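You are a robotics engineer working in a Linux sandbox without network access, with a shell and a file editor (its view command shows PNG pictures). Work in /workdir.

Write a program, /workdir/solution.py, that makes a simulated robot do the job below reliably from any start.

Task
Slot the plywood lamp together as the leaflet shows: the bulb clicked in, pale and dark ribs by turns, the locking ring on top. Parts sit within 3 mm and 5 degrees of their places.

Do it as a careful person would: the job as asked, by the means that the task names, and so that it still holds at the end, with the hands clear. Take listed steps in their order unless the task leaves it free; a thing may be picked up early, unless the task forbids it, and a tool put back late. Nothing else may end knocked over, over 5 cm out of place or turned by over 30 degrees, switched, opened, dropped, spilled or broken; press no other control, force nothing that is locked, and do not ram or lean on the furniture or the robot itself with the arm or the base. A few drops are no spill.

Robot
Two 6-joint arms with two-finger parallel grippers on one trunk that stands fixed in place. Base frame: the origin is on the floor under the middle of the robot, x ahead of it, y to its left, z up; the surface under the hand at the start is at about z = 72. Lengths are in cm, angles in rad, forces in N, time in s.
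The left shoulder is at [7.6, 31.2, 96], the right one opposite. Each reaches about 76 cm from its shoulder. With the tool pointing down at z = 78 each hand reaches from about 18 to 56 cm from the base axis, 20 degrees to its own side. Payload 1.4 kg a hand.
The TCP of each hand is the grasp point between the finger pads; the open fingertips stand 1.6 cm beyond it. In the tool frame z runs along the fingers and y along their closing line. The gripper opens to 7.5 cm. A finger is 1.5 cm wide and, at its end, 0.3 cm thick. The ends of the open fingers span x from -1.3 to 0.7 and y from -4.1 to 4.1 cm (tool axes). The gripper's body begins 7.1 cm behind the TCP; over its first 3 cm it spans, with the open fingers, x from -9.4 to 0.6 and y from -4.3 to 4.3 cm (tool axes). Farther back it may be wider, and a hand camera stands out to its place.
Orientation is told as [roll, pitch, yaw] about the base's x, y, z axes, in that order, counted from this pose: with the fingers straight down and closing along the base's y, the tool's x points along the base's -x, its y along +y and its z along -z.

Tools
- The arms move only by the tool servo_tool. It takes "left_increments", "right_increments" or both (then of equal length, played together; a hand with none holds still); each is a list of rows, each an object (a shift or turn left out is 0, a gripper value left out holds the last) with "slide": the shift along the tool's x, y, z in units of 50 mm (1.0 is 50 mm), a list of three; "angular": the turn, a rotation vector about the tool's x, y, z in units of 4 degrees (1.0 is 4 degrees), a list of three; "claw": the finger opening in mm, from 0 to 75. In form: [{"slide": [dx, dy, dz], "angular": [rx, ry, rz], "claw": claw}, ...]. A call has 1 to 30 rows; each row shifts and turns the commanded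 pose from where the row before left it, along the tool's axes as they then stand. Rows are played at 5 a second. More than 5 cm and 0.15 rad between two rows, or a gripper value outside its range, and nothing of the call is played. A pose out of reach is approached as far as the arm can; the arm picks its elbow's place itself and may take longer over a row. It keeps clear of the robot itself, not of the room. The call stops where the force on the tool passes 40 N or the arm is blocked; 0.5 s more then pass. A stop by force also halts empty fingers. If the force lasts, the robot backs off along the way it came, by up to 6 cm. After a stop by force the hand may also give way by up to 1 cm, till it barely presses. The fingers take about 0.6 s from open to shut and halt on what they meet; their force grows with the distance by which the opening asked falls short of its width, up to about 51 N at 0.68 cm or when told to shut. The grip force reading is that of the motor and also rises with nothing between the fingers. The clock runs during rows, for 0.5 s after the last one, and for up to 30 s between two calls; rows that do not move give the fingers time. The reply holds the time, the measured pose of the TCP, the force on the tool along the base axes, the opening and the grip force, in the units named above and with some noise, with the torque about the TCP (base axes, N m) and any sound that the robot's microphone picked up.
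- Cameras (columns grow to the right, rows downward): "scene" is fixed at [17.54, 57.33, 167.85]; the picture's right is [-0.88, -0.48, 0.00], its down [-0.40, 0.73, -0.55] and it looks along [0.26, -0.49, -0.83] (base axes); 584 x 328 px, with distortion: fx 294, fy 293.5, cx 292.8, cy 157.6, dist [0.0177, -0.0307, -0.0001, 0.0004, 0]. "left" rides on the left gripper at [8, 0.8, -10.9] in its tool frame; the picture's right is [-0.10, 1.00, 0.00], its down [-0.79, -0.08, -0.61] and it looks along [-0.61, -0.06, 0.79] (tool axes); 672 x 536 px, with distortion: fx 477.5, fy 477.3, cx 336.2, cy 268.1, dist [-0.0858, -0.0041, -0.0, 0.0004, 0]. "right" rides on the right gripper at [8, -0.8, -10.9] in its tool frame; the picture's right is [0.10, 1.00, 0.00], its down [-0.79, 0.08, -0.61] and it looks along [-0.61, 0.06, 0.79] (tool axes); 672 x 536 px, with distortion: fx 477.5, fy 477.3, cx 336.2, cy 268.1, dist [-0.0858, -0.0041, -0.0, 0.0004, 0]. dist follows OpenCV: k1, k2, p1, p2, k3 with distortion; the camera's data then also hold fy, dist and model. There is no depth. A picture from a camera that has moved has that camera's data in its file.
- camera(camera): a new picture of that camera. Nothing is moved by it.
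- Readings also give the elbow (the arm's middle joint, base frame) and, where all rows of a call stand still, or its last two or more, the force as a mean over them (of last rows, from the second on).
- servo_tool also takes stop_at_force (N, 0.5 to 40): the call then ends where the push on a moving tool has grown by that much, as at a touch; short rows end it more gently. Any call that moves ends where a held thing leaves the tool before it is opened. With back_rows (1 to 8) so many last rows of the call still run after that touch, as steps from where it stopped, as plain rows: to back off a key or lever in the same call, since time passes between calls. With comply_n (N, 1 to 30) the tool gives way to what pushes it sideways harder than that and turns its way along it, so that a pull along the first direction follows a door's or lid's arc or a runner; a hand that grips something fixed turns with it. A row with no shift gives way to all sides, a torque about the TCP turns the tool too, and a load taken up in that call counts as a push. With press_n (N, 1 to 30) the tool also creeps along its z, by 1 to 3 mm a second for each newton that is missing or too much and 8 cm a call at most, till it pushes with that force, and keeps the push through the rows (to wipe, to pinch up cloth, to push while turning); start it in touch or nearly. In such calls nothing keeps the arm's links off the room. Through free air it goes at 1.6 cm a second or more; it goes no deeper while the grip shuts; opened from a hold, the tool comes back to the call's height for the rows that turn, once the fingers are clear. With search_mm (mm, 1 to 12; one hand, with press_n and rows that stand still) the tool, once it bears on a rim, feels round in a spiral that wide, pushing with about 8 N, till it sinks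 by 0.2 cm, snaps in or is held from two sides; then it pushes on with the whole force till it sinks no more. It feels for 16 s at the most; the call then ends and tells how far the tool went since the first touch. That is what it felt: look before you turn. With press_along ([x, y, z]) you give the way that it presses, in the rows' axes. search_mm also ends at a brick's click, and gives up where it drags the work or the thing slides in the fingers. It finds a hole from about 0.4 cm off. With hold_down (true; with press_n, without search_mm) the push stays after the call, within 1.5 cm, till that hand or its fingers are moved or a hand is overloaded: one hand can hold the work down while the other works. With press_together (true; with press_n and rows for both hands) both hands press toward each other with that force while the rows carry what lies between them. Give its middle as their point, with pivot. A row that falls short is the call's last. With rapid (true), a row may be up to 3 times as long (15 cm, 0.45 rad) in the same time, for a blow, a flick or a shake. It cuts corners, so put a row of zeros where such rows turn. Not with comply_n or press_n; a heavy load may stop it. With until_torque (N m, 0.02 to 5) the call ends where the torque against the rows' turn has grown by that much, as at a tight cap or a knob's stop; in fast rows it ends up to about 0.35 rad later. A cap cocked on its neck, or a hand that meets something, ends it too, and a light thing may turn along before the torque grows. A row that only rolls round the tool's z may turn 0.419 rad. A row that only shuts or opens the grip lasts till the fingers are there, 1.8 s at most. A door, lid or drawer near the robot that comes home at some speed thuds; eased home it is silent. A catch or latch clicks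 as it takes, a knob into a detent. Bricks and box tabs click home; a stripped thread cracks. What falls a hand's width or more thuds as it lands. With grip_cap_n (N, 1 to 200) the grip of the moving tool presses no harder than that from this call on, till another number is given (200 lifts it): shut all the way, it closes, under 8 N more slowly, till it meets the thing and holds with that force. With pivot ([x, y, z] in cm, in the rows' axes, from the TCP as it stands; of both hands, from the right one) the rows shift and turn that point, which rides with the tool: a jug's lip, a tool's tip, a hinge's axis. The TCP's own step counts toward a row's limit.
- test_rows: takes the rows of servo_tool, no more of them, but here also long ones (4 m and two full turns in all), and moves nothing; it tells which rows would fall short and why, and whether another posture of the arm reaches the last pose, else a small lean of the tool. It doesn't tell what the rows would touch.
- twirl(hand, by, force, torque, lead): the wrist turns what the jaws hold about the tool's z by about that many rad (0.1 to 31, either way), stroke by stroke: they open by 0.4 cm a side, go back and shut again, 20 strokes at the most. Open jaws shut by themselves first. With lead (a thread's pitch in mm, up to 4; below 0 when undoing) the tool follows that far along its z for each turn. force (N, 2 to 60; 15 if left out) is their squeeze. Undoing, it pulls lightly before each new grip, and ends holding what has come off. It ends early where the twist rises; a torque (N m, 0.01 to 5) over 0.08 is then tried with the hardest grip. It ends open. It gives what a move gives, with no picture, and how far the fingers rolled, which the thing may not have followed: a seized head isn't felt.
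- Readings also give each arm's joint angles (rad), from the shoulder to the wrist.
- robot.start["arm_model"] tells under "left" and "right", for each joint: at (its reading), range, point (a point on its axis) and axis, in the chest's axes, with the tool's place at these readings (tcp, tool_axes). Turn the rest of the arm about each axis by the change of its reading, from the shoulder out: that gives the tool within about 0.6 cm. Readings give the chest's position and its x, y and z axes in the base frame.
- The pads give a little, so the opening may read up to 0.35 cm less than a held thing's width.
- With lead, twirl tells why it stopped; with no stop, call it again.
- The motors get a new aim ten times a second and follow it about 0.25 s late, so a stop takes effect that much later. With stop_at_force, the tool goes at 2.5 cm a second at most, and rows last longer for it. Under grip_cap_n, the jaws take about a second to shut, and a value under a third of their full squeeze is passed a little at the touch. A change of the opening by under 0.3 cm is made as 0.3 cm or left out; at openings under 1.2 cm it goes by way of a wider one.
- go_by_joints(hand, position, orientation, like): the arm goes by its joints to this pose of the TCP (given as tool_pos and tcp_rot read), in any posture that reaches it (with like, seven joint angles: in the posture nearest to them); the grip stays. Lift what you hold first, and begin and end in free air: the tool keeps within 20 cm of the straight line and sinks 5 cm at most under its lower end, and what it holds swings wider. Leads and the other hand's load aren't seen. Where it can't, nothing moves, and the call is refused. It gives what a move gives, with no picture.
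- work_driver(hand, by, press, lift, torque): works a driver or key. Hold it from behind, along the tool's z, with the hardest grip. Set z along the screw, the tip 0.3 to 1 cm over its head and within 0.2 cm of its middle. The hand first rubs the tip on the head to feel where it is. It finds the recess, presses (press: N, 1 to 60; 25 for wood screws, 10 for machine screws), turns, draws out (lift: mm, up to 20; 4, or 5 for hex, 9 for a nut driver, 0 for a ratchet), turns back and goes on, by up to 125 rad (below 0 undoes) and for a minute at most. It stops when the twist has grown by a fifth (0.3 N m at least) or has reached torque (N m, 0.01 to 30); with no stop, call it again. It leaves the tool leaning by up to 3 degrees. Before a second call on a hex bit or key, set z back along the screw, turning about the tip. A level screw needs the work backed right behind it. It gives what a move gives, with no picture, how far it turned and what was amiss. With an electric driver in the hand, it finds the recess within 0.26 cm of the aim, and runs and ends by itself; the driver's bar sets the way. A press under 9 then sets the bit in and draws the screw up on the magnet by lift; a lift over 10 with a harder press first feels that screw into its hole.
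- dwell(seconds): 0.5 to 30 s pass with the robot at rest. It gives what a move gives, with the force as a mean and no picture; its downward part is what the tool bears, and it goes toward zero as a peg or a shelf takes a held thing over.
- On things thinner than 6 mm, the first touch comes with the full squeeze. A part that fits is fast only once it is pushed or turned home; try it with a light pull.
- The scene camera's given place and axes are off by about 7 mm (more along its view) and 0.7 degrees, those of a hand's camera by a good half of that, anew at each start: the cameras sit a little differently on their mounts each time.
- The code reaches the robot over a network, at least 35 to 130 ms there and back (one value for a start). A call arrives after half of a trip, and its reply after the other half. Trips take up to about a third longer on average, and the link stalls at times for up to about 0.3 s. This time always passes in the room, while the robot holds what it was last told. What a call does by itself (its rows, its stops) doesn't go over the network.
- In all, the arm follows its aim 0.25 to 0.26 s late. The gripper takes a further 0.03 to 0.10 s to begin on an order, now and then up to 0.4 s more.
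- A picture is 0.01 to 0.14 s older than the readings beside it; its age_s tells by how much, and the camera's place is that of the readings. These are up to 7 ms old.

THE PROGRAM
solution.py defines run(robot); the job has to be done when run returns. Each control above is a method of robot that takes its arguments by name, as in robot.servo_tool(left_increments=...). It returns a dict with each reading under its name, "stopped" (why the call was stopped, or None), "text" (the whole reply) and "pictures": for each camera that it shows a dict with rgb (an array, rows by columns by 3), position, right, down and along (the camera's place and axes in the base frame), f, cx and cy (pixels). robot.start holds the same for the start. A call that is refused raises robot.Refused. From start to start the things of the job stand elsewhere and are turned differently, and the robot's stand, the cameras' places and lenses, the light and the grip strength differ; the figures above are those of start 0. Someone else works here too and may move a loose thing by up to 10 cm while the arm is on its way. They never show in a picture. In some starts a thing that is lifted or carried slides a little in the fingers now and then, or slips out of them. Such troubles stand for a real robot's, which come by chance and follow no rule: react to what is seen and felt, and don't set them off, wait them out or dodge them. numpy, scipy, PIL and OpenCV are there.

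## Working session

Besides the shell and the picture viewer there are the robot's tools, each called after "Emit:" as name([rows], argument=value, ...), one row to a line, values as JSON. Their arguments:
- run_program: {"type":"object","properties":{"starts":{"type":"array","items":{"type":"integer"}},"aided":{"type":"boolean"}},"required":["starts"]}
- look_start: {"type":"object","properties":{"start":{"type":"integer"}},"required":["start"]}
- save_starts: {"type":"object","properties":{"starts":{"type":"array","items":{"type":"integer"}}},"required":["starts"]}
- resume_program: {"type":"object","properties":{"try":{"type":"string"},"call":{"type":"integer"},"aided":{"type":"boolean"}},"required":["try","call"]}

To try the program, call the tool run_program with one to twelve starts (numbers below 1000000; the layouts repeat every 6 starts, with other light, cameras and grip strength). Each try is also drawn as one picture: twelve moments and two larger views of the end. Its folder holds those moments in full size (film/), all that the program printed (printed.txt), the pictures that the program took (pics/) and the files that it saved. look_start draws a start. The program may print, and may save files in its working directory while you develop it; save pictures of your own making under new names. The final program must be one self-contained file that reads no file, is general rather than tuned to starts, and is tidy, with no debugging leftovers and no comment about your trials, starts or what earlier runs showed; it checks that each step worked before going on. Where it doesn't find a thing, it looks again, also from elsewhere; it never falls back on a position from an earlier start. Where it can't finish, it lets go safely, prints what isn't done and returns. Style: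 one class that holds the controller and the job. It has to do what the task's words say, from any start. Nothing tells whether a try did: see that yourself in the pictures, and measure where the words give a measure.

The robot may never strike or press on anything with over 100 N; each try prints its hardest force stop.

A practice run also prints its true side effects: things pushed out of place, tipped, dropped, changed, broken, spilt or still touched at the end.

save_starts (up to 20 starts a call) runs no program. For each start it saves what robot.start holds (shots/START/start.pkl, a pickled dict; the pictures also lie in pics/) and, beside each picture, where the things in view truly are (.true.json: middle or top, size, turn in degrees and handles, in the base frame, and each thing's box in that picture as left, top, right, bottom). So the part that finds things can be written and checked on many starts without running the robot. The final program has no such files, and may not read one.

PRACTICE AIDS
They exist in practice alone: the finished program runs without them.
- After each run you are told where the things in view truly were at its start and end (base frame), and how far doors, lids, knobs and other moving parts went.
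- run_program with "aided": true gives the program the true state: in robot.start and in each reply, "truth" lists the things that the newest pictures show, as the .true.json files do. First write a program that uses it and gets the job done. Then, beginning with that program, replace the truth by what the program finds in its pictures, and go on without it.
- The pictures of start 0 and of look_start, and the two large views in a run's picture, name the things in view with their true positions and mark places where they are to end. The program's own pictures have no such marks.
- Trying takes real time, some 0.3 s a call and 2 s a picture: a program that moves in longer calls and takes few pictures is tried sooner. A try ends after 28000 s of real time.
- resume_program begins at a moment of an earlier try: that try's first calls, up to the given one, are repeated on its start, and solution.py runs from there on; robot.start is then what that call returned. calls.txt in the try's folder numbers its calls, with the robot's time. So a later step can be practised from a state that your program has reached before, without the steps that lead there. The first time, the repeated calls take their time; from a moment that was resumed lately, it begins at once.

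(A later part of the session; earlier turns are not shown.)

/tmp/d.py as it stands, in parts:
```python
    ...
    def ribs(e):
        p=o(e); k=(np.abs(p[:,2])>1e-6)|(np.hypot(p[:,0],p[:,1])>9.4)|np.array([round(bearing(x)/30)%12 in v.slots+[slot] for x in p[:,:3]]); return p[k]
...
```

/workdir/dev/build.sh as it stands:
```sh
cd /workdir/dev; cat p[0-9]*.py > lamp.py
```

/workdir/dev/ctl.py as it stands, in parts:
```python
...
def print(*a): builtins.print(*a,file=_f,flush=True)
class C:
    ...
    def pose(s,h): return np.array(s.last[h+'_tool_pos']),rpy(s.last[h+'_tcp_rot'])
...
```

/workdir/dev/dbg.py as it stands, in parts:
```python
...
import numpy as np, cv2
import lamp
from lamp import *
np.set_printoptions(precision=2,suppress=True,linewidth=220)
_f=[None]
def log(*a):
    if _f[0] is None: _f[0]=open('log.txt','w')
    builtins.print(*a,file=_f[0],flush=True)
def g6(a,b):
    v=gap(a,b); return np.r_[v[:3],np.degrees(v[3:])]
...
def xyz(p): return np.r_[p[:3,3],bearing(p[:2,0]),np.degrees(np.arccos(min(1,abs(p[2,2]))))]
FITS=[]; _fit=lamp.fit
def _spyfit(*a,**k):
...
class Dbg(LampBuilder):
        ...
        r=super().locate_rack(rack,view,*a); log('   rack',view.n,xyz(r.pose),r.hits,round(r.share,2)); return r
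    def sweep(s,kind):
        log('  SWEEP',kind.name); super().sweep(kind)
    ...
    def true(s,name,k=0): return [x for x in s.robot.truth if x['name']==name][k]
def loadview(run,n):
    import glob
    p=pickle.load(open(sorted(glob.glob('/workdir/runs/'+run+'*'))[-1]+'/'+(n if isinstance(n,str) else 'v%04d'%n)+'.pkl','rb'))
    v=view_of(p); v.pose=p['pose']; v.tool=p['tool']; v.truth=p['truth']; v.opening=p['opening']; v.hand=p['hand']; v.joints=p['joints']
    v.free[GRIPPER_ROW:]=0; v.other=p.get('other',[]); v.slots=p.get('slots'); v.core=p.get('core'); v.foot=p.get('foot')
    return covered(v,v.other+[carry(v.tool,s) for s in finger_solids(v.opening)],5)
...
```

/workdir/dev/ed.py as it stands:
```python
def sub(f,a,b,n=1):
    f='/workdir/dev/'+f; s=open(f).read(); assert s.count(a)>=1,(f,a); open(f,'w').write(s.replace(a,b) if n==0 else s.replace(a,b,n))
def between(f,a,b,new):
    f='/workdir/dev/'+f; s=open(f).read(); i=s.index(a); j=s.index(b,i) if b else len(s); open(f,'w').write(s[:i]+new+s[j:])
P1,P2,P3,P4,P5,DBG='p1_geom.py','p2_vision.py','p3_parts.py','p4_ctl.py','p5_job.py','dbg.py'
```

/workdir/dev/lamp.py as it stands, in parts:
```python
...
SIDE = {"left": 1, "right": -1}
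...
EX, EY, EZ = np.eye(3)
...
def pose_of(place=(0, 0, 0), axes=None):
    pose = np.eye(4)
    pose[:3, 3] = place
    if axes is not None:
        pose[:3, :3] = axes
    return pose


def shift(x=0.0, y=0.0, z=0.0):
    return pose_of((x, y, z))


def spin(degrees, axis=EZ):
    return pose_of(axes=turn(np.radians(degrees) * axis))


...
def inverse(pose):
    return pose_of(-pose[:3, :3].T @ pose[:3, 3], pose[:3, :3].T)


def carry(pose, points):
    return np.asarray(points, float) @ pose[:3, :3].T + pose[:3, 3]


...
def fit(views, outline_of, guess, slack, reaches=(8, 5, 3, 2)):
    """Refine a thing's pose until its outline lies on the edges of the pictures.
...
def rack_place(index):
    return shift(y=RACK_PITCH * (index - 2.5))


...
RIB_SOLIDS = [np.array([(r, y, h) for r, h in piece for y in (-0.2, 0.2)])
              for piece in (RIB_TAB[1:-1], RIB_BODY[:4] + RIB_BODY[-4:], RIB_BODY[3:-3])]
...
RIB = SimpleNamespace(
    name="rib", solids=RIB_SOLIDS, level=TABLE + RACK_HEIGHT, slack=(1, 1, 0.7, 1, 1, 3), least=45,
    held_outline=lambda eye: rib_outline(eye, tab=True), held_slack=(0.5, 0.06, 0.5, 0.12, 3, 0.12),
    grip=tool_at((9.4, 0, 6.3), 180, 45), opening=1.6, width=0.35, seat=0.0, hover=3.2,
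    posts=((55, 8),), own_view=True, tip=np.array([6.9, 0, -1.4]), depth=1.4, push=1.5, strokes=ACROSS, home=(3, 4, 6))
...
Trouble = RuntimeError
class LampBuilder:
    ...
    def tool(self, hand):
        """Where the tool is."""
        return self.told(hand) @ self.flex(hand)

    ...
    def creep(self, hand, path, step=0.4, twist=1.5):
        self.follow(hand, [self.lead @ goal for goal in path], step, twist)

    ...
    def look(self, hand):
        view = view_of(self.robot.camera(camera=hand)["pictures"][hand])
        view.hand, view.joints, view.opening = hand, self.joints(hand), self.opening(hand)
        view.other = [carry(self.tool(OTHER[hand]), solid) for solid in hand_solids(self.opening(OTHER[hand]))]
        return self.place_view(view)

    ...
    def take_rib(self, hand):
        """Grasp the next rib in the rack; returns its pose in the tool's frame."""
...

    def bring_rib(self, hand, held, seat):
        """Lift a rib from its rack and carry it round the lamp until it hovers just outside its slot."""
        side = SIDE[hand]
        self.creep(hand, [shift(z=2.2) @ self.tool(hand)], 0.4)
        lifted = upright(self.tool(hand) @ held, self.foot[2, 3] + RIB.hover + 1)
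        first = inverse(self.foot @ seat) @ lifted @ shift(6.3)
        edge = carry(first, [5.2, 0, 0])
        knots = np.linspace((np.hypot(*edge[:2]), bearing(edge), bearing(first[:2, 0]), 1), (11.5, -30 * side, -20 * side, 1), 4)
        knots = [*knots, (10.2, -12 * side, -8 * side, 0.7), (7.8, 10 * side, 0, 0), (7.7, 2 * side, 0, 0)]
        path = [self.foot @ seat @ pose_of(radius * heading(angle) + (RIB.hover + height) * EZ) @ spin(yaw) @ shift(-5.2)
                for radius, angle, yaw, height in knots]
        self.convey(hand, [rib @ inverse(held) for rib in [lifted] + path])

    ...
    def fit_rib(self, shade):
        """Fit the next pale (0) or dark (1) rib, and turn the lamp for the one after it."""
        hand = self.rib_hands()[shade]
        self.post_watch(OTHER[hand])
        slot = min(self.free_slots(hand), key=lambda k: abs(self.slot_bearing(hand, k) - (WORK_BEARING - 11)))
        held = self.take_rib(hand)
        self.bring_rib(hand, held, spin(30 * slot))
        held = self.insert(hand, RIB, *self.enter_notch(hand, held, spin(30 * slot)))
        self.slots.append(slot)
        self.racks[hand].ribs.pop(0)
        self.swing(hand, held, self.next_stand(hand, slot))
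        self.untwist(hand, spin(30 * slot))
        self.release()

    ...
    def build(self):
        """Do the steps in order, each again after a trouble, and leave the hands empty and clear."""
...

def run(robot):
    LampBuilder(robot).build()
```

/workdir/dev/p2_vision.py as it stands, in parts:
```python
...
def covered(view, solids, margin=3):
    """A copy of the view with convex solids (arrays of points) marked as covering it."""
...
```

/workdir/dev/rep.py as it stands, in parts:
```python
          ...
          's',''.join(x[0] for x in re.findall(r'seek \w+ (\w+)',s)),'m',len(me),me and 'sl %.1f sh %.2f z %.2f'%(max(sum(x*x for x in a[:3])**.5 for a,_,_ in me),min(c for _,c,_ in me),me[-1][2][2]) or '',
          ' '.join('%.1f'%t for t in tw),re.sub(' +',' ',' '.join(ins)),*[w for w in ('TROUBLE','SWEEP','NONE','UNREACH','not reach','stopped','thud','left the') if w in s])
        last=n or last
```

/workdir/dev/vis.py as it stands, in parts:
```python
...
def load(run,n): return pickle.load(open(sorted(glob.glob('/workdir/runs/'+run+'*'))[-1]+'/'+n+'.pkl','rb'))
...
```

```bash
cd /workdir/dev; grep -hE "TRY|ERR|LIFT|stopped" ../runs/026_*/log.txt | cut -c1-150 | tr '\n' ';' | cut -c1-3000; python3 - <<'E'
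from dbg import *
import glob
for d in sorted(glob.glob('../runs/026_*')):
    run=d.split('/')[-1]; print()
    for f in sorted(glob.glob(d+'/l0*.pkl')):
        n=int(f[-8:-4]); pose,ribs,start,held=pickle.load(open(f,'rb')); v=loadview(run,n)
        o=partial(rack_outline,ribs={k:rack_place(k) for k in ribs[1:]})
        mv=v.tool@inverse(start)
        vv=covered(v,[carry(v.tool@held,s) for s in RIB_SOLIDS])
        a=fit([vv],o,pose,(.3,.3,.15,.3,.3,1)); b=fit([vv],o,mv@pose,(.3,.3,.3,2,1,1))
        pl=rack_place(ribs[0])
        print(n,len(ribs),'stay',a.hits,round(a.share,2),g6(pose@pl,a.pose@pl)[[2,3]],'moved',b.hits,round(b.share,2),g6(pose@pl,b.pose@pl)[[2,3]])
E
```

```text
LIFT left 0 49;LIFT left 1 66;LIFT left 2 83;LIFT left 3 100;LIFT left 4 117;TRY left 0 0 0 134 [];TRY left 0 0 1.2 137 [];TRY left 1.5 0 0 155 [];TRY left 1.5 0 1.2 158 [];TRY left -1.5 0 0 176 [];TRY left -1.5 0 1.2 179 [];TRY left 3 0 0 197 [];TRY left 3 0 1.2 200 [];TRY left -3 0 0 218 [];TRY left -3 0 1.2 221 [];TRY left 0 3 0 239 [];TRY left 0 3 1.2 242 [];TRY left 0 -3 0 260 [];TRY left 0 -3 1.2 263 [];TRY left 2 2 0 281 [];TRY left 2 2 1.2 284 [];TRY left -2 -2 0 302 [];TRY left -2 -2 1.2 305 [];LIFT right 0 324;LIFT right 1 341;LIFT right 2 358;LIFT right 3 375;LIFT right 4 392;TRY right 0 0 0 409 [];TRY right 0 0 1.2 412 [];TRY right 1.5 0 0 430 [];TRY right 1.5 0 1.2 433 [];TRY right -1.5 0 0 451 [];TRY right -1.5 0 1.2 454 [];TRY right 3 0 0 472 [];TRY right 3 0 1.2 475 [];TRY right -3 0 0 493 [];TRY right -3 0 1.2 496 [];TRY right 0 3 0 514 [];TRY right 0 3 1.2 517 [];TRY right 0 -3 0 535 [];TRY right 0 -3 1.2 538 [];TRY right 2 2 0 556 [];TRY right 2 2 1.2 559 [];TRY right -2 -2 0 577 [];TRY right -2 -2 1.2 580 [];LIFT left 0 49;LIFT left 1 66;LIFT left 2 83;LIFT left 3 100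;LIFT left 4 117;TRY left 0 0 0 134 [];TRY left 0 0 1.2 137 [];TRY left 1.5 0 0 155 [];TRY left 1.5 0 1.2 158 [];TRY left -1.5 0 0 176 [];TRY left -1.5 0 1.2 179 [];TRY left 3 0 0 197 [];TRY left 3 0 1.2 200 [];TRY left -3 0 0 218 [];TRY left -3 0 1.2 221 [];TRY left 0 3 0 239 [];TRY left 0 3 1.2 242 [];TRY left 0 -3 0 260 [];TRY left 0 -3 1.2 263 [];TRY left 2 2 0 281 [];TRY left 2 2 1.2 284 [];TRY left -2 -2 0 302 [];TRY left -2 -2 1.2 305 [];LIFT right 0 324;LIFT right 1 341;LIFT right 2 358;LIFT right 3 375;LIFT right 4 392;TRY right 0 0 0 409 [];TRY right 0 0 1.2 412 [];TRY right 1.5 0 0 430 [];TRY right 1.5 0 1.2 433 [];TRY right -1.5 0 0 451 [];TRY right -1.5 0 1.2 454 [];TRY right 3 0 0 472 [];TRY right 3 0 1.2 475 [];TRY right -3 0 0 493 [];TRY right -3 0 1.2 496 [];TRY right 0 3 0 514 [];TRY right 0 3 1.2 517 [];TRY right 0 -3 0 535 [];TRY right 0 -3 1.2 538 [];TRY right 2 2 0 556 [];TRY right 2 2 1.2 559 [];TRY right -2 -2 0 577 [];TRY right -2 -2 1.2 580 [];

49 6 stay 93 0.81 [ 0.05 -0.3 ] moved 82 0.69 [ 0.1  -0.46]
66 5 stay 114 0.84 [ 0.05 -0.28] moved 58 0.4 [ 0.23 -0.54]
83 4 stay 117 0.67 [ 0.08 -0.1 ] moved 24 0.13 [1.01 0.36]
100 3 stay 146 0.87 [ 0.07 -0.03] moved 35 0.18 [ 1.72 -1.43]
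117 2 stay 120 0.93 [0.14 0.03] moved 23 0.16 [ 2.05 -1.77]
134 1 stay 100 0.93 [0.1  0.02] moved 30 0.28 [-0.03  5.05]
137 1 stay 100 0.93 [0.11 0.09] moved 11 0.09 [0.7  1.81]
155 1 stay 101 0.94 [0.07 0.21] moved 102 0.94 [0.07 0.26]
158 1 stay 102 0.94 [0.05 0.28] moved 102 0.94 [0.04 0.34]
176 1 stay 101 0.92 [0.08 0.09] moved 103 0.94 [0.07 0.12]
179 1 stay 96 0.88 [0.08 0.04] moved 102 0.94 [0.08 0.09]
197 1 stay 103 0.94 [0.02 0.4 ] moved 103 0.94 [0.   0.48]
200 1 stay 102 0.94 [-0.    0.36] moved 102 0.94 [-0.02  0.45]
218 1 stay 60 0.53 [ 0.09 -0.11] moved 102 0.94 [ 0.1 -0.1]
221 1 stay 49 0.42 [ 0.07 -0.15] moved 98 0.92 [ 0.1 -0.1]
239 1 stay 47 0.41 [0.02 0.2 ] moved 98 0.93 [0.07 0.07]
242 1 stay 96 0.92 [0.06 0.06] moved 97 0.93 [0.06 0.08]
260 1 stay 43 0.37 [ 0.22 -0.62] moved 103 0.94 [ 0.75 -2.23]
263 1 stay 44 0.37 [ 0.26 -0.8 ] moved 103 0.94 [ 0.75 -2.25]
281 1 stay 99 0.93 [ 0.18 -0.15] moved 99 0.93 [ 0.19 -0.18]
284 1 stay 96 0.93 [ 0.16 -0.22] moved 95 0.93 [ 0.16 -0.24]
302 1 stay 52 0.51 [ 0.35 -0.82] moved 25 0.24 [0.66 1.45]
305 1 stay 59 0.59 [ 0.48 -0.9 ] moved 25 0.23 [0.7  1.39]
324 6 stay 78 0.69 [ 0.09 -0.07] moved 62 0.54 [0.17 0.15]
341 5 stay 104 0.74 [ 0.05 -0.05] moved 41 0.28 [0.38 0.35]
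358 4 stay 102 0.59 [ 0.08 -0.01] moved 16 0.08 [1.84 0.7 ]
375 3 stay 132 0.77 [ 0.07 -0.07] moved 28 0.15 [1.85 1.63]
392 2 stay 116 0.94 [-0.01 -0.21] moved 23 0.16 [1.67 1.24]
409 1 stay 96 0.94 [-0.  -0.1] moved 96 0.94 [-0.   -0.11]
412 1 stay 94 0.94 [-0.01 -0.08] moved 29 0.29 [-0.03 -2.09]
430 1 stay 95 0.94 [ 0.03 -0.14] moved 11 0.09 [ 0.97 -0.17]
433 1 stay 91 0.94 [ 0.01 -0.12] moved 10 0.09 [1.02 0.35]
451 1 stay 95 0.94 [0.06 0.08] moved 95 0.94 [0.06 0.1 ]
454 1 stay 95 0.94 [0.05 0.09] moved 95 0.94 [0.05 0.11]
472 1 stay 44 0.41 [0.01 0.02] moved 99 0.94 [ 0.04 -0.06]
475 1 stay 93 0.92 [ 0.02 -0.06] moved 20 0.16 [0.83 2.71]
493 1 stay 97 0.94 [ 0.05 -0.17] moved 97 0.94 [ 0.04 -0.21]
496 1 stay 91 0.94 [ 0.03 -0.16] moved 91 0.94 [ 0.02 -0.18]
514 1 stay 92 0.94 [ 0.03 -0.06] moved 15 0.14 [ 0.96 -0.18]
517 1 stay 90 0.94 [ 0.04 -0.03] moved 15 0.14 [ 0.94 -0.32]
535 1 stay 98 0.94 [-0.01 -0.29] moved 27 0.23 [0.82 2.49]
538 1 stay 45 0.41 [ 0.   -0.32] moved 95 0.94 [-0.01 -0.3 ]
556 1 stay 93 0.93 [0.08 0.16] moved 93 0.93 [0.08 0.2 ]
559 1 stay 94 0.93 [0.05 0.11] moved 95 0.94 [0.06 0.12]
577 1 stay 88 0.94 [-0.01 -0.36] moved 88 0.94 [-0.02 -0.43]
580 1 stay 89 0.93 [-0.04 -0.37] moved 90 0.94 [-0.05 -0.45]

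49 6 stay 89 0.86 [-0.02 -0.17] moved 74 0.7 [ 0.16 -0.58]
66 5 stay 112 0.86 [-0.08  0.05] moved 37 0.27 [ 1.1  -1.06]
83 4 stay 105 0.66 [-0.1   0.07] moved 31 0.17 [1.68 0.56]
100 3 stay 115 0.69 [-0.08  0.18] moved 32 0.16 [1.3  0.96]
117 2 stay 114 0.91 [-0.05  0.16] moved 26 0.18 [ 1.31 -1.18]
134 1 stay 100 0.93 [-0.06 -0.04] moved 30 0.27 [-0.1   4.48]
137 1 stay 102 0.94 [-0.07  0.05] moved 102 0.94 [-0.07  0.05]
155 1 stay 96 0.94 [ 0.03 -0.34] moved 96 0.94 [ 0.04 -0.4 ]
158 1 stay 95 0.94 [ 0.01 -0.28] moved 9 0.08 [0.86 0.14]
176 1 stay 105 0.93 [-0.05  0.05] moved 105 0.93 [-0.05  0.07]
179 1 stay 99 0.93 [-0.04  0.02] moved 47 0.39 [ 0.17 -0.73]
197 1 stay 92 0.94 [-0.11  0.26] moved 49 0.49 [0.08 0.95]
200 1 stay 93 0.94 [-0.12  0.25] moved 93 0.94 [-0.12  0.3 ]
218 1 stay 91 0.94 [-0.09 -0.01] moved 10 0.08 [ 0.83 -1.12]
221 1 stay 92 0.93 [-0.08  0.05] moved 9 0.08 [0.47 0.2 ]
239 1 stay 53 0.41 [-0.17  0.03] moved 75 0.64 [ 0.1  -0.45]
242 1 stay 49 0.44 [-0.04 -0.07] moved 12 0.09 [ 0.8  -0.38]
260 1 stay 92 0.92 [ 0.21 -1.13] moved 28 0.27 [0.2  3.19]
263 1 stay 94 0.92 [ 0.27 -1.07] moved 27 0.25 [0.2  3.14]
281 1 stay 98 0.93 [-0.11  0.06] moved 98 0.93 [-0.11  0.08]
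284 1 stay 97 0.93 [-0.1  0.1] moved 11 0.09 [0.88 1.23]
302 1 stay 101 0.93 [-0.06  0.09] moved 102 0.94 [-0.06  0.12]
305 1 stay 99 0.93 [-0.04  0.12] moved 12 0.1 [ 0.99 -0.45]
324 6 stay 52 0.5 [-0.13  0.16] moved 18 0.14 [1.35 0.69]
341 5 stay 84 0.7 [-0.13 -0.13] moved 27 0.22 [1.06 1.04]
358 4 stay 89 0.61 [-0.13 -0.09] moved 19 0.12 [ 1.12 -0.99]
375 3 stay 112 0.76 [-0.16 -0.2 ] moved 15 0.09 [1.75 0.37]
392 2 stay 100 0.89 [-0.05 -0.3 ] moved 24 0.2 [1.18 0.72]
409 1 stay 87 0.95 [-0.18 -0.3 ] moved 10 0.09 [ 0.66 -0.66]
412 1 stay 85 0.94 [-0.19 -0.27] moved 10 0.09 [ 0.63 -0.35]
430 1 stay 90 0.95 [-0.15 -0.15] moved 90 0.95 [-0.16 -0.18]
433 1 stay 86 0.95 [-0.18 -0.16] moved 84 0.92 [-0.18 -0.17]
451 1 stay 84 0.94 [-0.11 -0.06] moved 84 0.94 [-0.11 -0.07]
454 1 stay 82 0.94 [-0.12 -0.07] moved 82 0.94 [-0.12 -0.06]
472 1 stay 40 0.33 [-0.15 -0.12] moved 98 0.95 [-0.14 -0.17]
475 1 stay 76 0.8 [-0.14 -0.02] moved 19 0.17 [0.81 3.14]
493 1 stay 90 0.95 [-0.08 -0.02] moved 90 0.95 [-0.08 -0.02]
496 1 stay 87 0.95 [-0.11  0.04] moved 87 0.95 [-0.1   0.05]
514 1 stay 83 0.94 [-0.18 -0.12] moved 9 0.08 [ 0.74 -0.36]
517 1 stay 84 0.94 [-0.14 -0.16] moved 9 0.08 [ 0.8 -0.4]
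535 1 stay 44 0.41 [-0.13 -0.22] moved 84 0.85 [-0.12 -0.11]
538 1 stay 89 0.95 [-0.18 -0.17] moved 88 0.95 [-0.19 -0.19]
556 1 stay 70 0.72 [0.23 0.91] moved 93 0.95 [0.31 1.53]
559 1 stay 85 0.93 [0.23 1.3 ] moved 9 0.08 [1.09 1.48]
577 1 stay 82 0.94 [-0.36 -0.99] moved 82 0.94 [-0.39 -1.18]
580 1 stay 81 0.94 [-0.38 -0.96] moved 81 0.93 [-0.4  -1.14]
```

```bash
cd /workdir/dev; df -h /workdir | tail -1; du -sh ../runs; python3 - <<'E'
from ed import *
sub(P5,'''    def bring_rib(self, hand, held, seat):
        """Lift a rib from its rack and carry it round the lamp until it hovers just outside its slot."""
        side = SIDE[hand]
        self.creep(hand, [shift(z=2.2) @ self.tool(hand)], 0.4)
''','''    def draw_rib(self, hand, held):
        """Lift the grasped rib out of its slot; if the light rack hangs on, set that down and wiggle the rib out."""
        rack, start = self.racks[hand], self.tool(hand)
        place, tab = rack_place(rack.ribs[0]), start @ held @ pose_of(RIB.tip)
        outline = partial(rack_outline, ribs={k: rack_place(k) for k in rack.ribs[1:]})
        for lean, wiggle in ((0, 0), (2, 1), (3.5, 2)):
            leant = spin(lean * np.sign(place[1, 3]), EX)  # so that the rack's far end stays on the table
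            strokes = [shift(z=0.3 * k) @ leant @ spin(wiggle * (-1) ** k) for k in range(7)] + [shift(z=2.2)]
            self.creep(hand, [tab @ stroke @ inverse(tab) @ start for stroke in strokes], 0.4)
            view = covered(self.look(hand), [carry(self.tool(hand) @ held, solid) for solid in RIB.solids])
            hanging = [self.tool(hand) @ held @ spin(sag, EX) @ inverse(place) for sag in range(-8, 9, 2)]
            best = max((fit([view], outline, guess, (0.3, 0.3, 0.4, 2, 2, 2)) for guess in [rack.pose] + hanging),
                       key=lambda result: result.score)
            if best.share < 0.6 or (best.pose @ place - rack.pose @ place)[2, 3] < 1.0:
                return
            self.creep(hand, [start], 0.4)
        raise Trouble("a rib sticks in its rack")

    def bring_rib(self, hand, held, seat):
        """Carry a rib from over its rack round the lamp until it hovers just outside its slot."""
        side = SIDE[hand]
''')
sub(P5,'''        held = self.take_rib(hand)
''','''        held = self.take_rib(hand)
        self.draw_rib(hand, held)
''')
sub(DBG,'''    def sweep(s,kind):''','''    def draw_rib(s,hand,held):
        n=s.robot.n; rack=s.racks[hand]; pl=rack_place(rack.ribs[0])
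        try: super().draw_rib(hand,held)
        finally:
            r=max(FITS[-10:],key=lambda r:r.score); log('  draw',s.robot.n,s.robot.n-n,'calls',g6(rack.pose@pl,r.pose@pl),r.hits,round(r.share,2),'STUCK'*(s.robot.n-n>2))
    def sweep(s,kind):''')
sub('rep.py',"'TROUBLE',","'TROUBLE','STUCK',")
E
cat > mkdev.sh <<'E'
# self-contained solution.py with logging
cd /workdir/dev; sh build.sh
python3 - <<'P'
a=open('lamp.py').read(); a=a[:a.index('def run(robot)')]
d=open('dbg.py').read(); d=d[:d.index('def loadview')]
d=d.replace('import lamp\nfrom lamp import *\n','').replace('lamp.fit','fit')
open('../solution.py','w').write(a+d+'\ndef run(robot):\n    Dbg(robot).build()\n')
P
E
sh mkdev.sh; cd ..; python3 -c "import solution"
```

```text
/dev/vda        252G  5.4G   76G   7% /
3.9G	../runs
```

Emit:
run_program(starts=[13,14,15,16,17,18], aided=false)

```text
start 13: the program ran to its end; ended at 1067 s after 740 calls; force stops 0; side effects: none; picture: runs/027_start13/film.png
truly, at the start (base frame, cm): lamp foot middle [42.8, -1.0, 73.2], turned -86.0 degrees; diffuser tube middle [62.9, -3.8, 80.0], turned -103.0 degrees; notched wheel middle [34.6, -29.9, 73.7], turned -59.0 degrees; pale rib middle [53.6, 30.5, 81.9], turned -156.0 degrees; pale rib middle [55.1, 27.2, 81.9], turned -156.0 degrees; pale rib middle [56.6, 23.9, 81.9], turned -156.0 degrees; pale rib middle [58.1, 20.6, 81.9], turned -156.0 degrees; pale rib middle [59.6, 17.4, 81.9], turned -156.0 degrees; pale rib middle [61.0, 14.1, 81.9], turned -156.0 degrees; dark rib middle [51.0, -25.6, 81.9], turned -179.0 degrees; dark rib middle [51.1, -29.2, 81.9], turned -179.0 degrees; dark rib middle [51.2, -32.8, 81.9], turned -179.0 degrees; dark rib middle [51.3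, -36.4, 81.9], turned -179.0 degrees; dark rib middle [51.3, -40.0, 81.9], turned -179.0 degrees; dark rib middle [51.4, -43.6, 81.9], turned -179.0 degrees; locking ring middle [37.2, 22.1, 73.3], turned -102.0 degrees
truly, at the end (base frame, cm): lamp foot middle [43.9, -1.6, 73.2], turned -88.0 degrees; diffuser tube middle [43.8, -1.6, 81.0], turned -104.0 degrees; notched wheel middle [43.8, -1.6, 89.9], turned -29.0 degrees; pale rib middle [43.6, 6.1, 82.4], turned 91.0 degrees; pale rib middle [50.4, 2.4, 82.5], turned 31.0 degrees; pale rib middle [50.6, -5.3, 82.5], turned -29.0 degrees; pale rib middle [44.1, -9.3, 82.5], turned -88.0 degrees; pale rib middle [37.3, -5.7, 82.5], turned -148.0 degrees; pale rib middle [37.0, 2.0, 82.4], turned 151.0 degrees; dark rib middle [36.1, -1.8, 82.5], turned -179.0 degrees; dark rib middle [47.5, 5.2, 82.4], turned 61.0 degrees; dark rib middle [51.6, -1.4, 82.5], turned 1.0 degrees; dark rib middle [47.9, -8.2, 82.5], turned -59.0 degrees; dark rib middle [40.2, -8.4, 82.5], turned -117.0 degrees; locking ring middle [43.9, -1.6, 90.5], turned -66.0 degrees; rib block middle [51.1, -34.5, 72.9], turned -88.0 degrees
The lamp is built.

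start 14: the program ran to its end; ended at 1089 s after 738 calls; force stops 0; side effects: none; picture: runs/027_start14/film.png
truly, at the start (base frame, cm): lamp foot middle [43.5, -2.8, 73.2], turned -83.0 degrees; diffuser tube middle [58.9, -13.7, 80.0], turned -105.0 degrees; notched wheel middle [37.0, -30.2, 73.7], turned -76.0 degrees; pale rib middle [52.9, 31.2, 81.9], turned -161.0 degrees; pale rib middle [54.1, 27.8, 81.9], turned -161.0 degrees; pale rib middle [55.3, 24.4, 81.9], turned -161.0 degrees; pale rib middle [56.4, 21.0, 81.9], turned -161.0 degrees; pale rib middle [57.6, 17.6, 81.9], turned -161.0 degrees; pale rib middle [58.8, 14.2, 81.9], turned -161.0 degrees; dark rib middle [50.6, -27.0, 81.9], turned -162.0 degrees; dark rib middle [51.7, -30.5, 81.9], turned -162.0 degrees; dark rib middle [52.8, -33.9, 81.9], turned -162.0 degrees; dark rib middle [53.9, -37.3, 81.9], turned -162.0 degrees; dark rib middle [55.0, -40.7, 81.9], turned -162.0 degrees; dark rib middle [56.1, -44.2, 81.9], turned -162.0 degrees; locking ring middle [37.4, 23.8, 73.3], turned -94.0 degrees
truly, at the end (base frame, cm): lamp foot middle [44.4, -3.6, 73.2], turned -87.0 degrees; diffuser tube middle [44.4, -3.6, 81.0], turned -100.0 degrees; notched wheel middle [44.5, -3.7, 89.9], turned -58.0 degrees; pale rib middle [51.0, 0.5, 82.5], turned 32.0 degrees; pale rib middle [51.3, -7.2, 82.5], turned -27.0 degrees; pale rib middle [44.8, -11.3, 82.5], turned -87.0 degrees; pale rib middle [37.9, -7.8, 82.4], turned -147.0 degrees; pale rib middle [37.6, 0.0, 82.4], turned 152.0 degrees; dark rib middle [36.7, -4.0, 82.4], turned -177.0 degrees; dark rib middle [40.3, 2.9, 82.4], turned 123.0 degrees; dark rib middle [52.2, -3.3, 82.5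], turned 3.0 degrees; dark rib middle [48.6, -10.1, 82.5], turned -57.0 degrees; dark rib middle [40.9, -10.5, 82.4], turned -116.0 degrees; locking ring middle [44.4, -3.6, 90.5], turned -29.0 degrees; ring rest middle [37.4, 23.8, 72.5], turned -94.0 degrees; rib block middle [53.5, -35.2, 72.9], turned -71.0 degrees
The lamp is built.

start 15: the program ran to its end; ended at 1055 s after 755 calls; force stops 0; side effects: none; picture: runs/027_start15/film.png
truly, at the start (base frame, cm): lamp foot middle [39.6, -4.5, 73.2], turned -92.0 degrees; diffuser tube middle [56.6, -9.0, 80.0], turned -60.0 degrees; notched wheel middle [37.9, -30.1, 73.7], turned -91.0 degrees; pale rib middle [53.7, 33.8, 81.9], turned 175.0 degrees; pale rib middle [53.5, 30.3, 81.9], turned 175.0 degrees; pale rib middle [53.2, 26.7, 81.9], turned 175.0 degrees; pale rib middle [52.9, 23.1, 81.9], turned 175.0 degrees; pale rib middle [52.6, 19.5, 81.9], turned 175.0 degrees; pale rib middle [52.3, 15.9, 81.9], turned 175.0 degrees; dark rib middle [49.7, -20.3, 81.9], turned -175.0 degrees; dark rib middle [50.0, -23.9, 81.9], turned -175.0 degrees; dark rib middle [50.3, -27.5, 81.9], turned -175.0 degrees; dark rib middle [50.7, -31.1, 81.9], turned -175.0 degrees; dark rib middle [51.0, -34.7, 81.9], turned -175.0 degrees; dark rib middle [51.4, -38.2, 81.9], turned -175.0 degrees; locking ring middle [38.2, 24.6, 73.3], turned -91.0 degrees
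truly, at the end (base frame, cm): lamp foot middle [41.1, -5.7, 73.2], turned -96.0 degrees; diffuser tube middle [41.1, -5.6, 81.0], turned -38.0 degrees; notched wheel middle [41.1, -5.7, 89.9], turned -67.0 degrees; pale rib middle [42.0, 2.1, 82.4], turned 83.0 degrees; pale rib middle [48.2, -2.6, 82.4], turned 24.0 degrees; pale rib middle [47.3, -10.3, 82.4], turned -37.0 degrees; pale rib middle [40.3, -13.3, 82.4], turned -96.0 degrees; pale rib middle [34.1, -8.7, 82.4], turned -156.0 degrees; pale rib middle [34.9, -1.1, 82.4], turned 143.0 degrees; dark rib middle [33.5, -4.8, 82.4], turned 173.0 degrees; dark rib middle [38.0, 1.4, 82.4], turned 113.0 degrees; dark rib middle [45.8, 0.5, 82.5], turned 53.0 degrees; dark rib middle [48.8, -6.5, 82.4], turned -6.0 degrees; dark rib middle [44.2, -12.7, 82.4], turned -67.0 degrees; dark rib middle [36.6, -11.9, 82.4], turned -126.0 degrees; locking ring middle [41.2, -5.6, 90.5], turned -37.0 degrees
The lamp is built.

start 16: the program ran to its end; ended at 1063 s after 728 calls; force stops 0; side effects: none; picture: runs/027_start16/film.png
truly, at the start (base frame, cm): lamp foot middle [43.3, -3.1, 73.2], turned -104.0 degrees; diffuser tube middle [61.4, -14.8, 80.0], turned -124.0 degrees; notched wheel middle [35.2, -29.4, 73.7], turned -87.0 degrees; pale rib middle [52.7, 33.1, 81.9], turned -171.0 degrees; pale rib middle [53.3, 29.6, 81.9], turned -171.0 degrees; pale rib middle [53.8, 26.0, 81.9], turned -171.0 degrees; pale rib middle [54.4, 22.5, 81.9], turned -171.0 degrees; pale rib middle [55.0, 18.9, 81.9], turned -171.0 degrees; pale rib middle [55.6, 15.4, 81.9], turned -171.0 degrees; dark rib middle [50.1, -24.8, 81.9], turned -177.0 degrees; dark rib middle [50.3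, -28.4, 81.9], turned -177.0 degrees; dark rib middle [50.5, -32.0, 81.9], turned -177.0 degrees; dark rib middle [50.6, -35.6, 81.9], turned -177.0 degrees; dark rib middle [50.8, -39.1, 81.9], turned -177.0 degrees; dark rib middle [51.0, -42.7, 81.9], turned -177.0 degrees; locking ring middle [35.8, 20.5, 73.3], turned -83.0 degrees
truly, at the end (base frame, cm): lamp foot middle [44.6, -4.0, 73.2], turned -107.0 degrees; diffuser tube middle [44.6, -4.0, 81.0], turned -81.0 degrees; notched wheel middle [44.6, -4.0, 89.9], turned -48.0 degrees; pale rib middle [46.9, 3.4, 82.4], turned 73.0 degrees; pale rib middle [52.1, -2.3, 82.5], turned 13.0 degrees; pale rib middle [49.9, -9.7, 82.5], turned -47.0 degrees; pale rib middle [42.4, -11.4, 82.5], turned -107.0 degrees; pale rib middle [37.1, -5.7, 82.5], turned -167.0 degrees; pale rib middle [39.3, 1.7, 82.4], turned 133.0 degrees; dark rib middle [37.2, -1.8, 82.4], turned 163.0 degrees; dark rib middle [42.9, 3.6, 82.4], turned 103.0 degrees; dark rib middle [50.3, 1.2, 82.5], turned 43.0 degrees; dark rib middle [52.0, -6.3, 82.5], turned -17.0 degrees; dark rib middle [46.4, -11.5, 82.5], turned -77.0 degrees; dark rib middle [39.0, -9.3, 82.5], turned -136.0 degrees; locking ring middle [44.7, -4.0, 90.5], turned -36.0 degrees
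The lamp is built.

start 17: the program ran to its end; ended at 314 s after 234 calls; force stops 0; side effects: sl foot is still touched; picture: runs/027_start17/film.png
truly, at the start (base frame, cm): lamp foot middle [41.2, -2.1, 73.2], turned -101.0 degrees; diffuser tube middle [59.6, -2.8, 80.0], turned -73.0 degrees; notched wheel middle [38.5, -34.1, 73.7], turned -84.0 degrees; pale rib middle [54.3, 34.9, 81.9], turned -179.0 degrees; pale rib middle [54.4, 31.3, 81.9], turned -179.0 degrees; pale rib middle [54.5, 27.7, 81.9], turned -179.0 degrees; pale rib middle [54.6, 24.1, 81.9], turned -179.0 degrees; pale rib middle [54.7, 20.5, 81.9], turned -179.0 degrees; pale rib middle [54.8, 16.9, 81.9], turned -179.0 degrees; dark rib middle [50.0, -24.3, 81.9], turned -180.0 degrees; dark rib middle [50.1, -27.9, 81.9], turned -180.0 degrees; dark rib middle [50.1, -31.5, 81.9], turned -180.0 degrees; dark rib middle [50.1, -35.1, 81.9], turned -180.0 degrees; dark rib middle [50.1, -38.7, 81.9], turned -180.0 degrees; dark rib middle [50.2, -42.3, 81.9], turned -180.0 degrees; locking ring middle [39.9, 22.3, 73.3], turned -78.0 degrees
truly, at the end (base frame, cm): lamp foot middle [31.2, -41.6, 94.0], turned -134.0 degrees; diffuser tube middle [59.6, -2.8, 80.0], turned -73.0 degrees; notched wheel middle [38.5, -34.1, 73.7], turned -84.0 degrees; pale rib middle [54.3, 34.9, 81.9], turned -179.0 degrees; pale rib middle [54.4, 31.3, 81.9], turned -179.0 degrees; pale rib middle [54.5, 27.7, 81.9], turned -179.0 degrees; pale rib middle [54.6, 24.1, 81.9], turned -179.0 degrees; pale rib middle [54.7, 20.5, 81.9], turned -179.0 degrees; pale rib middle [54.8, 16.9, 81.9], turned -179.0 degrees; dark rib middle [50.0, -24.3, 81.9], turned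 -180.0 degrees; dark rib middle [50.1, -27.9, 81.9], turned -180.0 degrees; dark rib middle [50.1, -31.5, 81.9], turned -180.0 degrees; dark rib middle [50.1, -35.1, 81.9], turned -180.0 degrees; dark rib middle [50.1, -38.7, 81.9], turned -180.0 degrees; dark rib middle [50.2, -42.3, 81.9], turned -180.0 degrees; locking ring middle [39.9, 22.3, 73.3], turned -78.0 degrees
bulb: the lamp's foot is not to be seen
bulb: the bulb is not to be found
bulb: the bulb is not to be found
bulb: the bulb is not to be found
bulb: the bulb is not to be found
Not done: bulb, tube, wheel, rib 1, rib 2, rib 3, rib 4, rib 5, rib 6, rib 7, rib 8, rib 9, rib 10, rib 11, rib 12, ring.

start 18: the program ran to its end; ended at 1090 s after 791 calls; force stops 0; side effects: none; picture: runs/027_start18/film.png
truly, at the start (base frame, cm): lamp foot middle [43.8, -4.6, 73.2], turned -92.0 degrees; diffuser tube middle [62.9, -6.5, 80.0], turned -101.0 degrees; notched wheel middle [36.1, -30.0, 73.7], turned -76.0 degrees; pale rib middle [56.8, 34.2, 81.9], turned 167.0 degrees; pale rib middle [56.0, 30.7, 81.9], turned 167.0 degrees; pale rib middle [55.1, 27.2, 81.9], turned 167.0 degrees; pale rib middle [54.3, 23.7, 81.9], turned 167.0 degrees; pale rib middle [53.5, 20.2, 81.9], turned 167.0 degrees; pale rib middle [52.7, 16.7, 81.9], turned 167.0 degrees; dark rib middle [51.6, -22.4, 81.9], turned -172.0 degrees; dark rib middle [52.1, -25.9, 81.9], turned -172.0 degrees; dark rib middle [52.7, -29.5, 81.9], turned -172.0 degrees; dark rib middle [53.2, -33.1, 81.9], turned -172.0 degrees; dark rib middle [53.7, -36.6, 81.9], turned -172.0 degrees; dark rib middle [54.2, -40.2, 81.9], turned -172.0 degrees; locking ring middle [34.5, 20.8, 73.3], turned -83.0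 degrees
truly, at the end (base frame, cm): lamp foot middle [44.8, -5.3, 73.2], turned -96.0 degrees; diffuser tube middle [44.8, -5.2, 81.0], turned -105.0 degrees; notched wheel middle [44.7, -5.3, 89.9], turned -39.0 degrees; pale rib middle [45.7, 2.4, 82.5], turned 84.0 degrees; pale rib middle [50.9, -9.9, 82.5], turned -36.0 degrees; pale rib middle [43.8, -12.9, 82.5], turned -96.0 degrees; pale rib middle [37.6, -8.2, 82.5], turned -156.0 degrees; pale rib middle [38.6, -0.6, 82.5], turned 144.0 degrees; dark rib middle [37.1, -4.3, 82.5], turned 174.0 degrees; dark rib middle [41.7, 1.8, 82.5], turned 114.0 degrees; dark rib middle [52.4, -6.2, 82.5], turned -6.0 degrees; dark rib middle [47.7, -12.4, 82.5], turned -66.0 degrees; dark rib middle [40.1, -11.4, 82.5], turned -125.0 degrees; locking ring middle [44.8, -5.2, 90.5], turned -26.0 degrees; ring rest middle [34.5, 20.8, 72.5], turned -83.0 degrees; rib block middle [52.9, -31.1, 72.9], turned -81.0 degrees
The lamp is built.
```

```bash
cd /workdir/dev; grep -v "^    >" ../runs/027_start17/log.txt | grep -v "locate ring" | sed -n 1,32p | cut -c1-230; sed -n 66,85p ../runs/027_start17/calls.txt | cut -c1-200; python3 rep.py 027 | grep -vE "^  rib [0-9]+ +4[0-9] g o s T m 3 sl 0.[0-4]" | cut -c1-200
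```

```text
===== finding the parts 0.40183718
   locate bulb_outline 3 r 50 [ 32.4  -18.62  -0.06   0.     0.    -0.  ] 27 0.59
{'bulb': array([ 42.24, -17.51,  72.  ]), 'tube': array([59.27, -3.64, 88.13]), 'wheel': array([ 37.44, -34.2 ,  73.42]), 'ring': array([40.15, 21.88, 73.55])} [(array([  62.34,   25.86,   73.61, -179.65]), np.float32(0.69)), (arr
  foot [ 40.95  -2.45  74.4  -12.57]
MARK findingtheparts call 35
===== bulb 41.428262546
  grasp bulb 50 yaw 12 [ 0.24 -0.05  0.24 -0.05  0.28  0.07] 2.7
   measure bulb 54 [-0.11 -0.11  0.19 -0.69  0.74  0.02] 68 0.83 in foot [ 0.09 -0.19  2.96 -0.7   0.79 -0.13] 
   measure bulb 59 [ 0.03  0.01  0.03  0.19 -0.25  0.  ] 65 0.88 in foot [ 0.11  0.09  1.18  0.39 -0.83 -0.06] 
   seek bulb True
  67  r at [40.67 -2.48 75.36] lag [ 2.95  2.33  5.24  4.89 -6.02 -0.23] F [-0.2, 0.2, 18.3] w 2.7  ['heard: snap']
  slide to [44.  -2.5 74.4]
  69  r at [42.41 -2.67 75.74] lag [-4.04 -0.17 -0.35 -2.37  7.38  0.29] F [-6.3, 1.6, 0.1] w 2.7  
  70  r at [43.02 -2.66 75.71] lag [-4.27 -0.45 -0.51 -2.59  8.21  0.67] F [-11.1, -3.6, 0.7] w 2.7  
  71  r at [43.47 -2.59 75.76] lag [-4.4  -0.53 -0.69 -2.6   8.63  0.71] F [-8.7, -0.5, 0.8] w 2.7  
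  72  r at [43.12 -2.43 75.44] lag [ 1.87  1.75  4.44  3.66 -4.34  0.18] F [0.3, 1.2, 15.2] w 2.7  
  73  r at [43.06 -2.45 75.2 ] lag [ 3.68  3.05  7.25  5.86 -7.83  0.11] F [-1.1, 0.8, 23.6] w 2.7  
  74  r at [43.18 -2.36 75.66] lag [ 0.15  0.11  0.77  0.29 -0.53  0.07] F [0.5, 2.2, 3.6] w 2.7  
   locate <lambda> 80 r 1.2 [ 0.47 -0.11  0.32  0.01 -0.11  0.28] 12 0.04
   locate <lambda> 80 r 12 [  4.6  -10.58   0.5   -0.59  -0.15  13.19] 22 0.08
TROUBLE 80 the lamp's foot is not to be seen
  foot [ 43.15  -2.31  74.4  -12.71]
===== bulb 43.978749467
  SWEEP bulb
   locate bulb_outline 84 r 50 [ 42.32 -27.87   0.12   0.     0.    -0.  ] 23 0.5
   locate bulb_outline 87 r 50 [ 25.59 -25.75  -0.04  -0.    -0.    -0.  ] 24 0.52
   locate bulb_outline 96 r 50 [-2.45 23.86  0.01 -0.   -0.    0.  ] 21 0.54
   locate bulb_outline 99 r 50 [ 7.26 31.91  0.07  0.    0.    0.  ] 27 0.59
   locate bulb_outline 106 r 50 [ 0.79 22.3   0.02 -0.   -0.   -0.  ] 20 0.5
   locate bulb_outline 109 r 50 [-7.43 20.94 -0.    0.   -0.    0.  ] 15 0.62
   locate bulb_outline 112 r 50 [32.3  -1.84  0.03  0.    0.01 -0.  ] 26 0.57
   locate bulb_outline 115 r 50 [25.02  1.29 -0.06 -0.   -0.    0.  ] 28 0.61
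66 121.0 s servo_tool
67 122.5 s servo_tool
68 124.7 s servo_tool
69 128.3 s servo_tool
70 130.4 s servo_tool
71 132.0 s servo_tool
72 136.0 s servo_tool
73 138.2 s servo_tool
74 140.9 s servo_tool
75 141.9 s servo_tool
76 144.0 s servo_tool
77 145.9 s servo_tool
78 149.8 s servo_tool
79 151.1 s servo_tool
80 151.2 s camera
81 154.9 s servo_tool
82 155.1 s test_rows
83 157.7 s servo_tool
84 157.8 s camera
85 158.3 s test_rows
027_start13
          None g  s  m 0   
  findin  35 g  s  m 0   
  bulb 4  44 g o s T m 2 sl 0.2 sh 0.92 z 0.53  [ 0.02 -0.05 -0.03 0.37 0.29 0. ]
  tube 4  41 g o s T m 2 sl 0.2 sh 0.79 z 17.40  [-0.01 0. -0.08 -0.13 -0.14 -0. ]
  wheel   35 g o s T m 3 sl 0.1 sh 0.98 z 15.24 -0.8 -0.1 0.1 0.2 [-0.08 0.16 0.03 -0.12 -0.06 0.18]
  rib 7   44 g o s T m 3 sl 1.0 sh 0.69 z -0.15 0.2 1.0 -0.4 
  rib 12  58 g o s FT m 4 sl 1.3 sh 0.68 z -0.02 0.0 -1.2 -1.0 
  ring 1  31 g o s  m 2 sl 0.3 sh 0.97 z 18.99  [-0.05 -0.06 -0.02 0.34 -0.44 0. ]
027_start14
          None g  s  m 0   
  findin  35 g  s  m 0   
  bulb 4  44 g o s T m 2 sl 0.2 sh 0.90 z 1.34  [-0.01 -0.02 0.01 0.13 0.45 -0. ]
  tube 4  41 g o s T m 2 sl 0.1 sh 0.83 z 17.36  [ 0.14 -0.11 -0.13 -0.37 -0.36 -0. ]
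  wheel   35 g o s T m 3 sl 0.2 sh 0.98 z 15.30 0.1 -0.0 -0.0 0.1 [-0.04 0.07 0.02 -0.11 0.02 0.15]
  rib 10  44 g o s T m 3 sl 0.8 sh 0.66 z -0.33 -1.0 -2.2 -0.1 
  rib 12  68 g o s T m 7 sl 1.4 sh 0.66 z -0.16 -0.9 -0.2 -0.3 0.1 -0.2 -1.3 -1.5 -1.4 -0.6 
  ring 1  31 g o s  m 2 sl 0.3 sh 0.97 z 19.65  [-0.08 -0.11 -0.05 0.58 -0.17 -0. ]
027_start15
          None g  s  m 0   
  findin  35 g  s  m 0   
  bulb 4  45 g o s T m 2 sl 0.3 sh 0.83 z 1.03  [ 0. -0. 0.01 0.48 0.09 -0. ]
  tube 4  41 g o s T m 2 sl 0.2 sh 0.81 z 17.42  [ 0.03 -0.18 -0.13 -0.51 -0.31 -0. ]
  wheel   35 g o s T m 3 sl 0.1 sh 0.98 z 15.21 -0.3 -0.1 0.2 0.1 [-0.1 0.02 0.02 -0.1 0.04 0.14]
  rib 7   52 g o s T m 3 sl 0.2 sh 0.64 z 0.14 0.3 0.3 0.3 
  rib 12  71 g o s FT m 4 sl 0.1 sh 0.62 z 0.13 -0.9 -1.8 -5.2 -5.1 -1.7 0.4 
  ring 1  31 g o s  m 2 sl 0.3 sh 0.97 z 19.23  [ 0.05 0.07 -0.04 0.3 -0.25 0. ]
027_start16
          None g  s  m 0   
  findin  35 g  s  m 0   
  bulb 4  43 g o s T m 2 sl 0.2 sh 0.76 z 1.14  [ 0.04 -0.04 -0.05 0.3 0.43 0. ]
  tube 4  40 g o s T m 2 sl 0.2 sh 0.80 z 17.23  [ 0.03 -0.05 -0.07 -0.35 -0.09 -0. ]
  wheel   34 g o s T m 3 sl 0.2 sh 0.99 z 15.25 0.1 0.1 0.3 0.5 [ 0.01 0.1 0.03 -0.06 -0.02 0.48]
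  rib 6   50 g o s T m 3 sl 0.1 sh 0.70 z -0.01 0.8 0.9 0.7 
  ring 1  31 g o s  m 2 sl 0.4 sh 0.98 z 19.41  [ 0.04 -0.03 0.12 0.09 -0.13 0. ]
027_start17
          None g  s  m 0   
  findin  35 g  s  m 0   
  bulb 4  None g o s T m 2 sl 0.2 sh 0.83 z 1.18   TROUBLE
  bulb 4  None g  s  m 0    TROUBLE SWEEP
  bulb 4  None g  s  m 0    TROUBLE SWEEP
  bulb 5  None g  s  m 0    TROUBLE SWEEP
  bulb 5  None g  s  m 0    TROUBLE SWEEP
027_start18
          None g  s  m 0   
  findin  35 g  s  m 0   
  bulb 4  45 g o s T m 2 sl 0.1 sh 0.87 z 0.74  [ 0.05 -0.07 -0.07 0.47 0.24 0. ]
  tube 4  40 g o s T m 2 sl 0.2 sh 0.80 z 17.48  [ 0.06 -0.01 -0.12 0.11 -0.06 -0. ]
  wheel   45 g xo s T m 3 sl 0.1 sh 0.99 z 15.27 -0.1 0.1 -0.1 0.0 [ 0.03 0.06 0.03 -0.06 -0.03 0.03]
  rib 1   57 g o s T m 3 sl 0.1 sh 0.68 z 0.03 -0.0 0.2 1.6 1.5 1.4 0.8 
  rib 6   71 g o s FFT m 5 sl 0.3 sh 0.71 z 0.02 0.7 0.4 2.6 2.5 0.6 
  rib 8   52 g o s T m 3 sl 0.2 sh 0.62 z -0.20 0.1 0.2 -0.5  NONE
  rib 9   56 g o s FT m 4 sl 0.3 sh 0.64 z 0.10 -1.0 -1.3 -1.0 
  ring 1  31 g o s  m 2 sl 0.3 sh 0.96 z 19.17  [ 0.05 -0.03 -0.04 0.36 -0.17 0. ]
```

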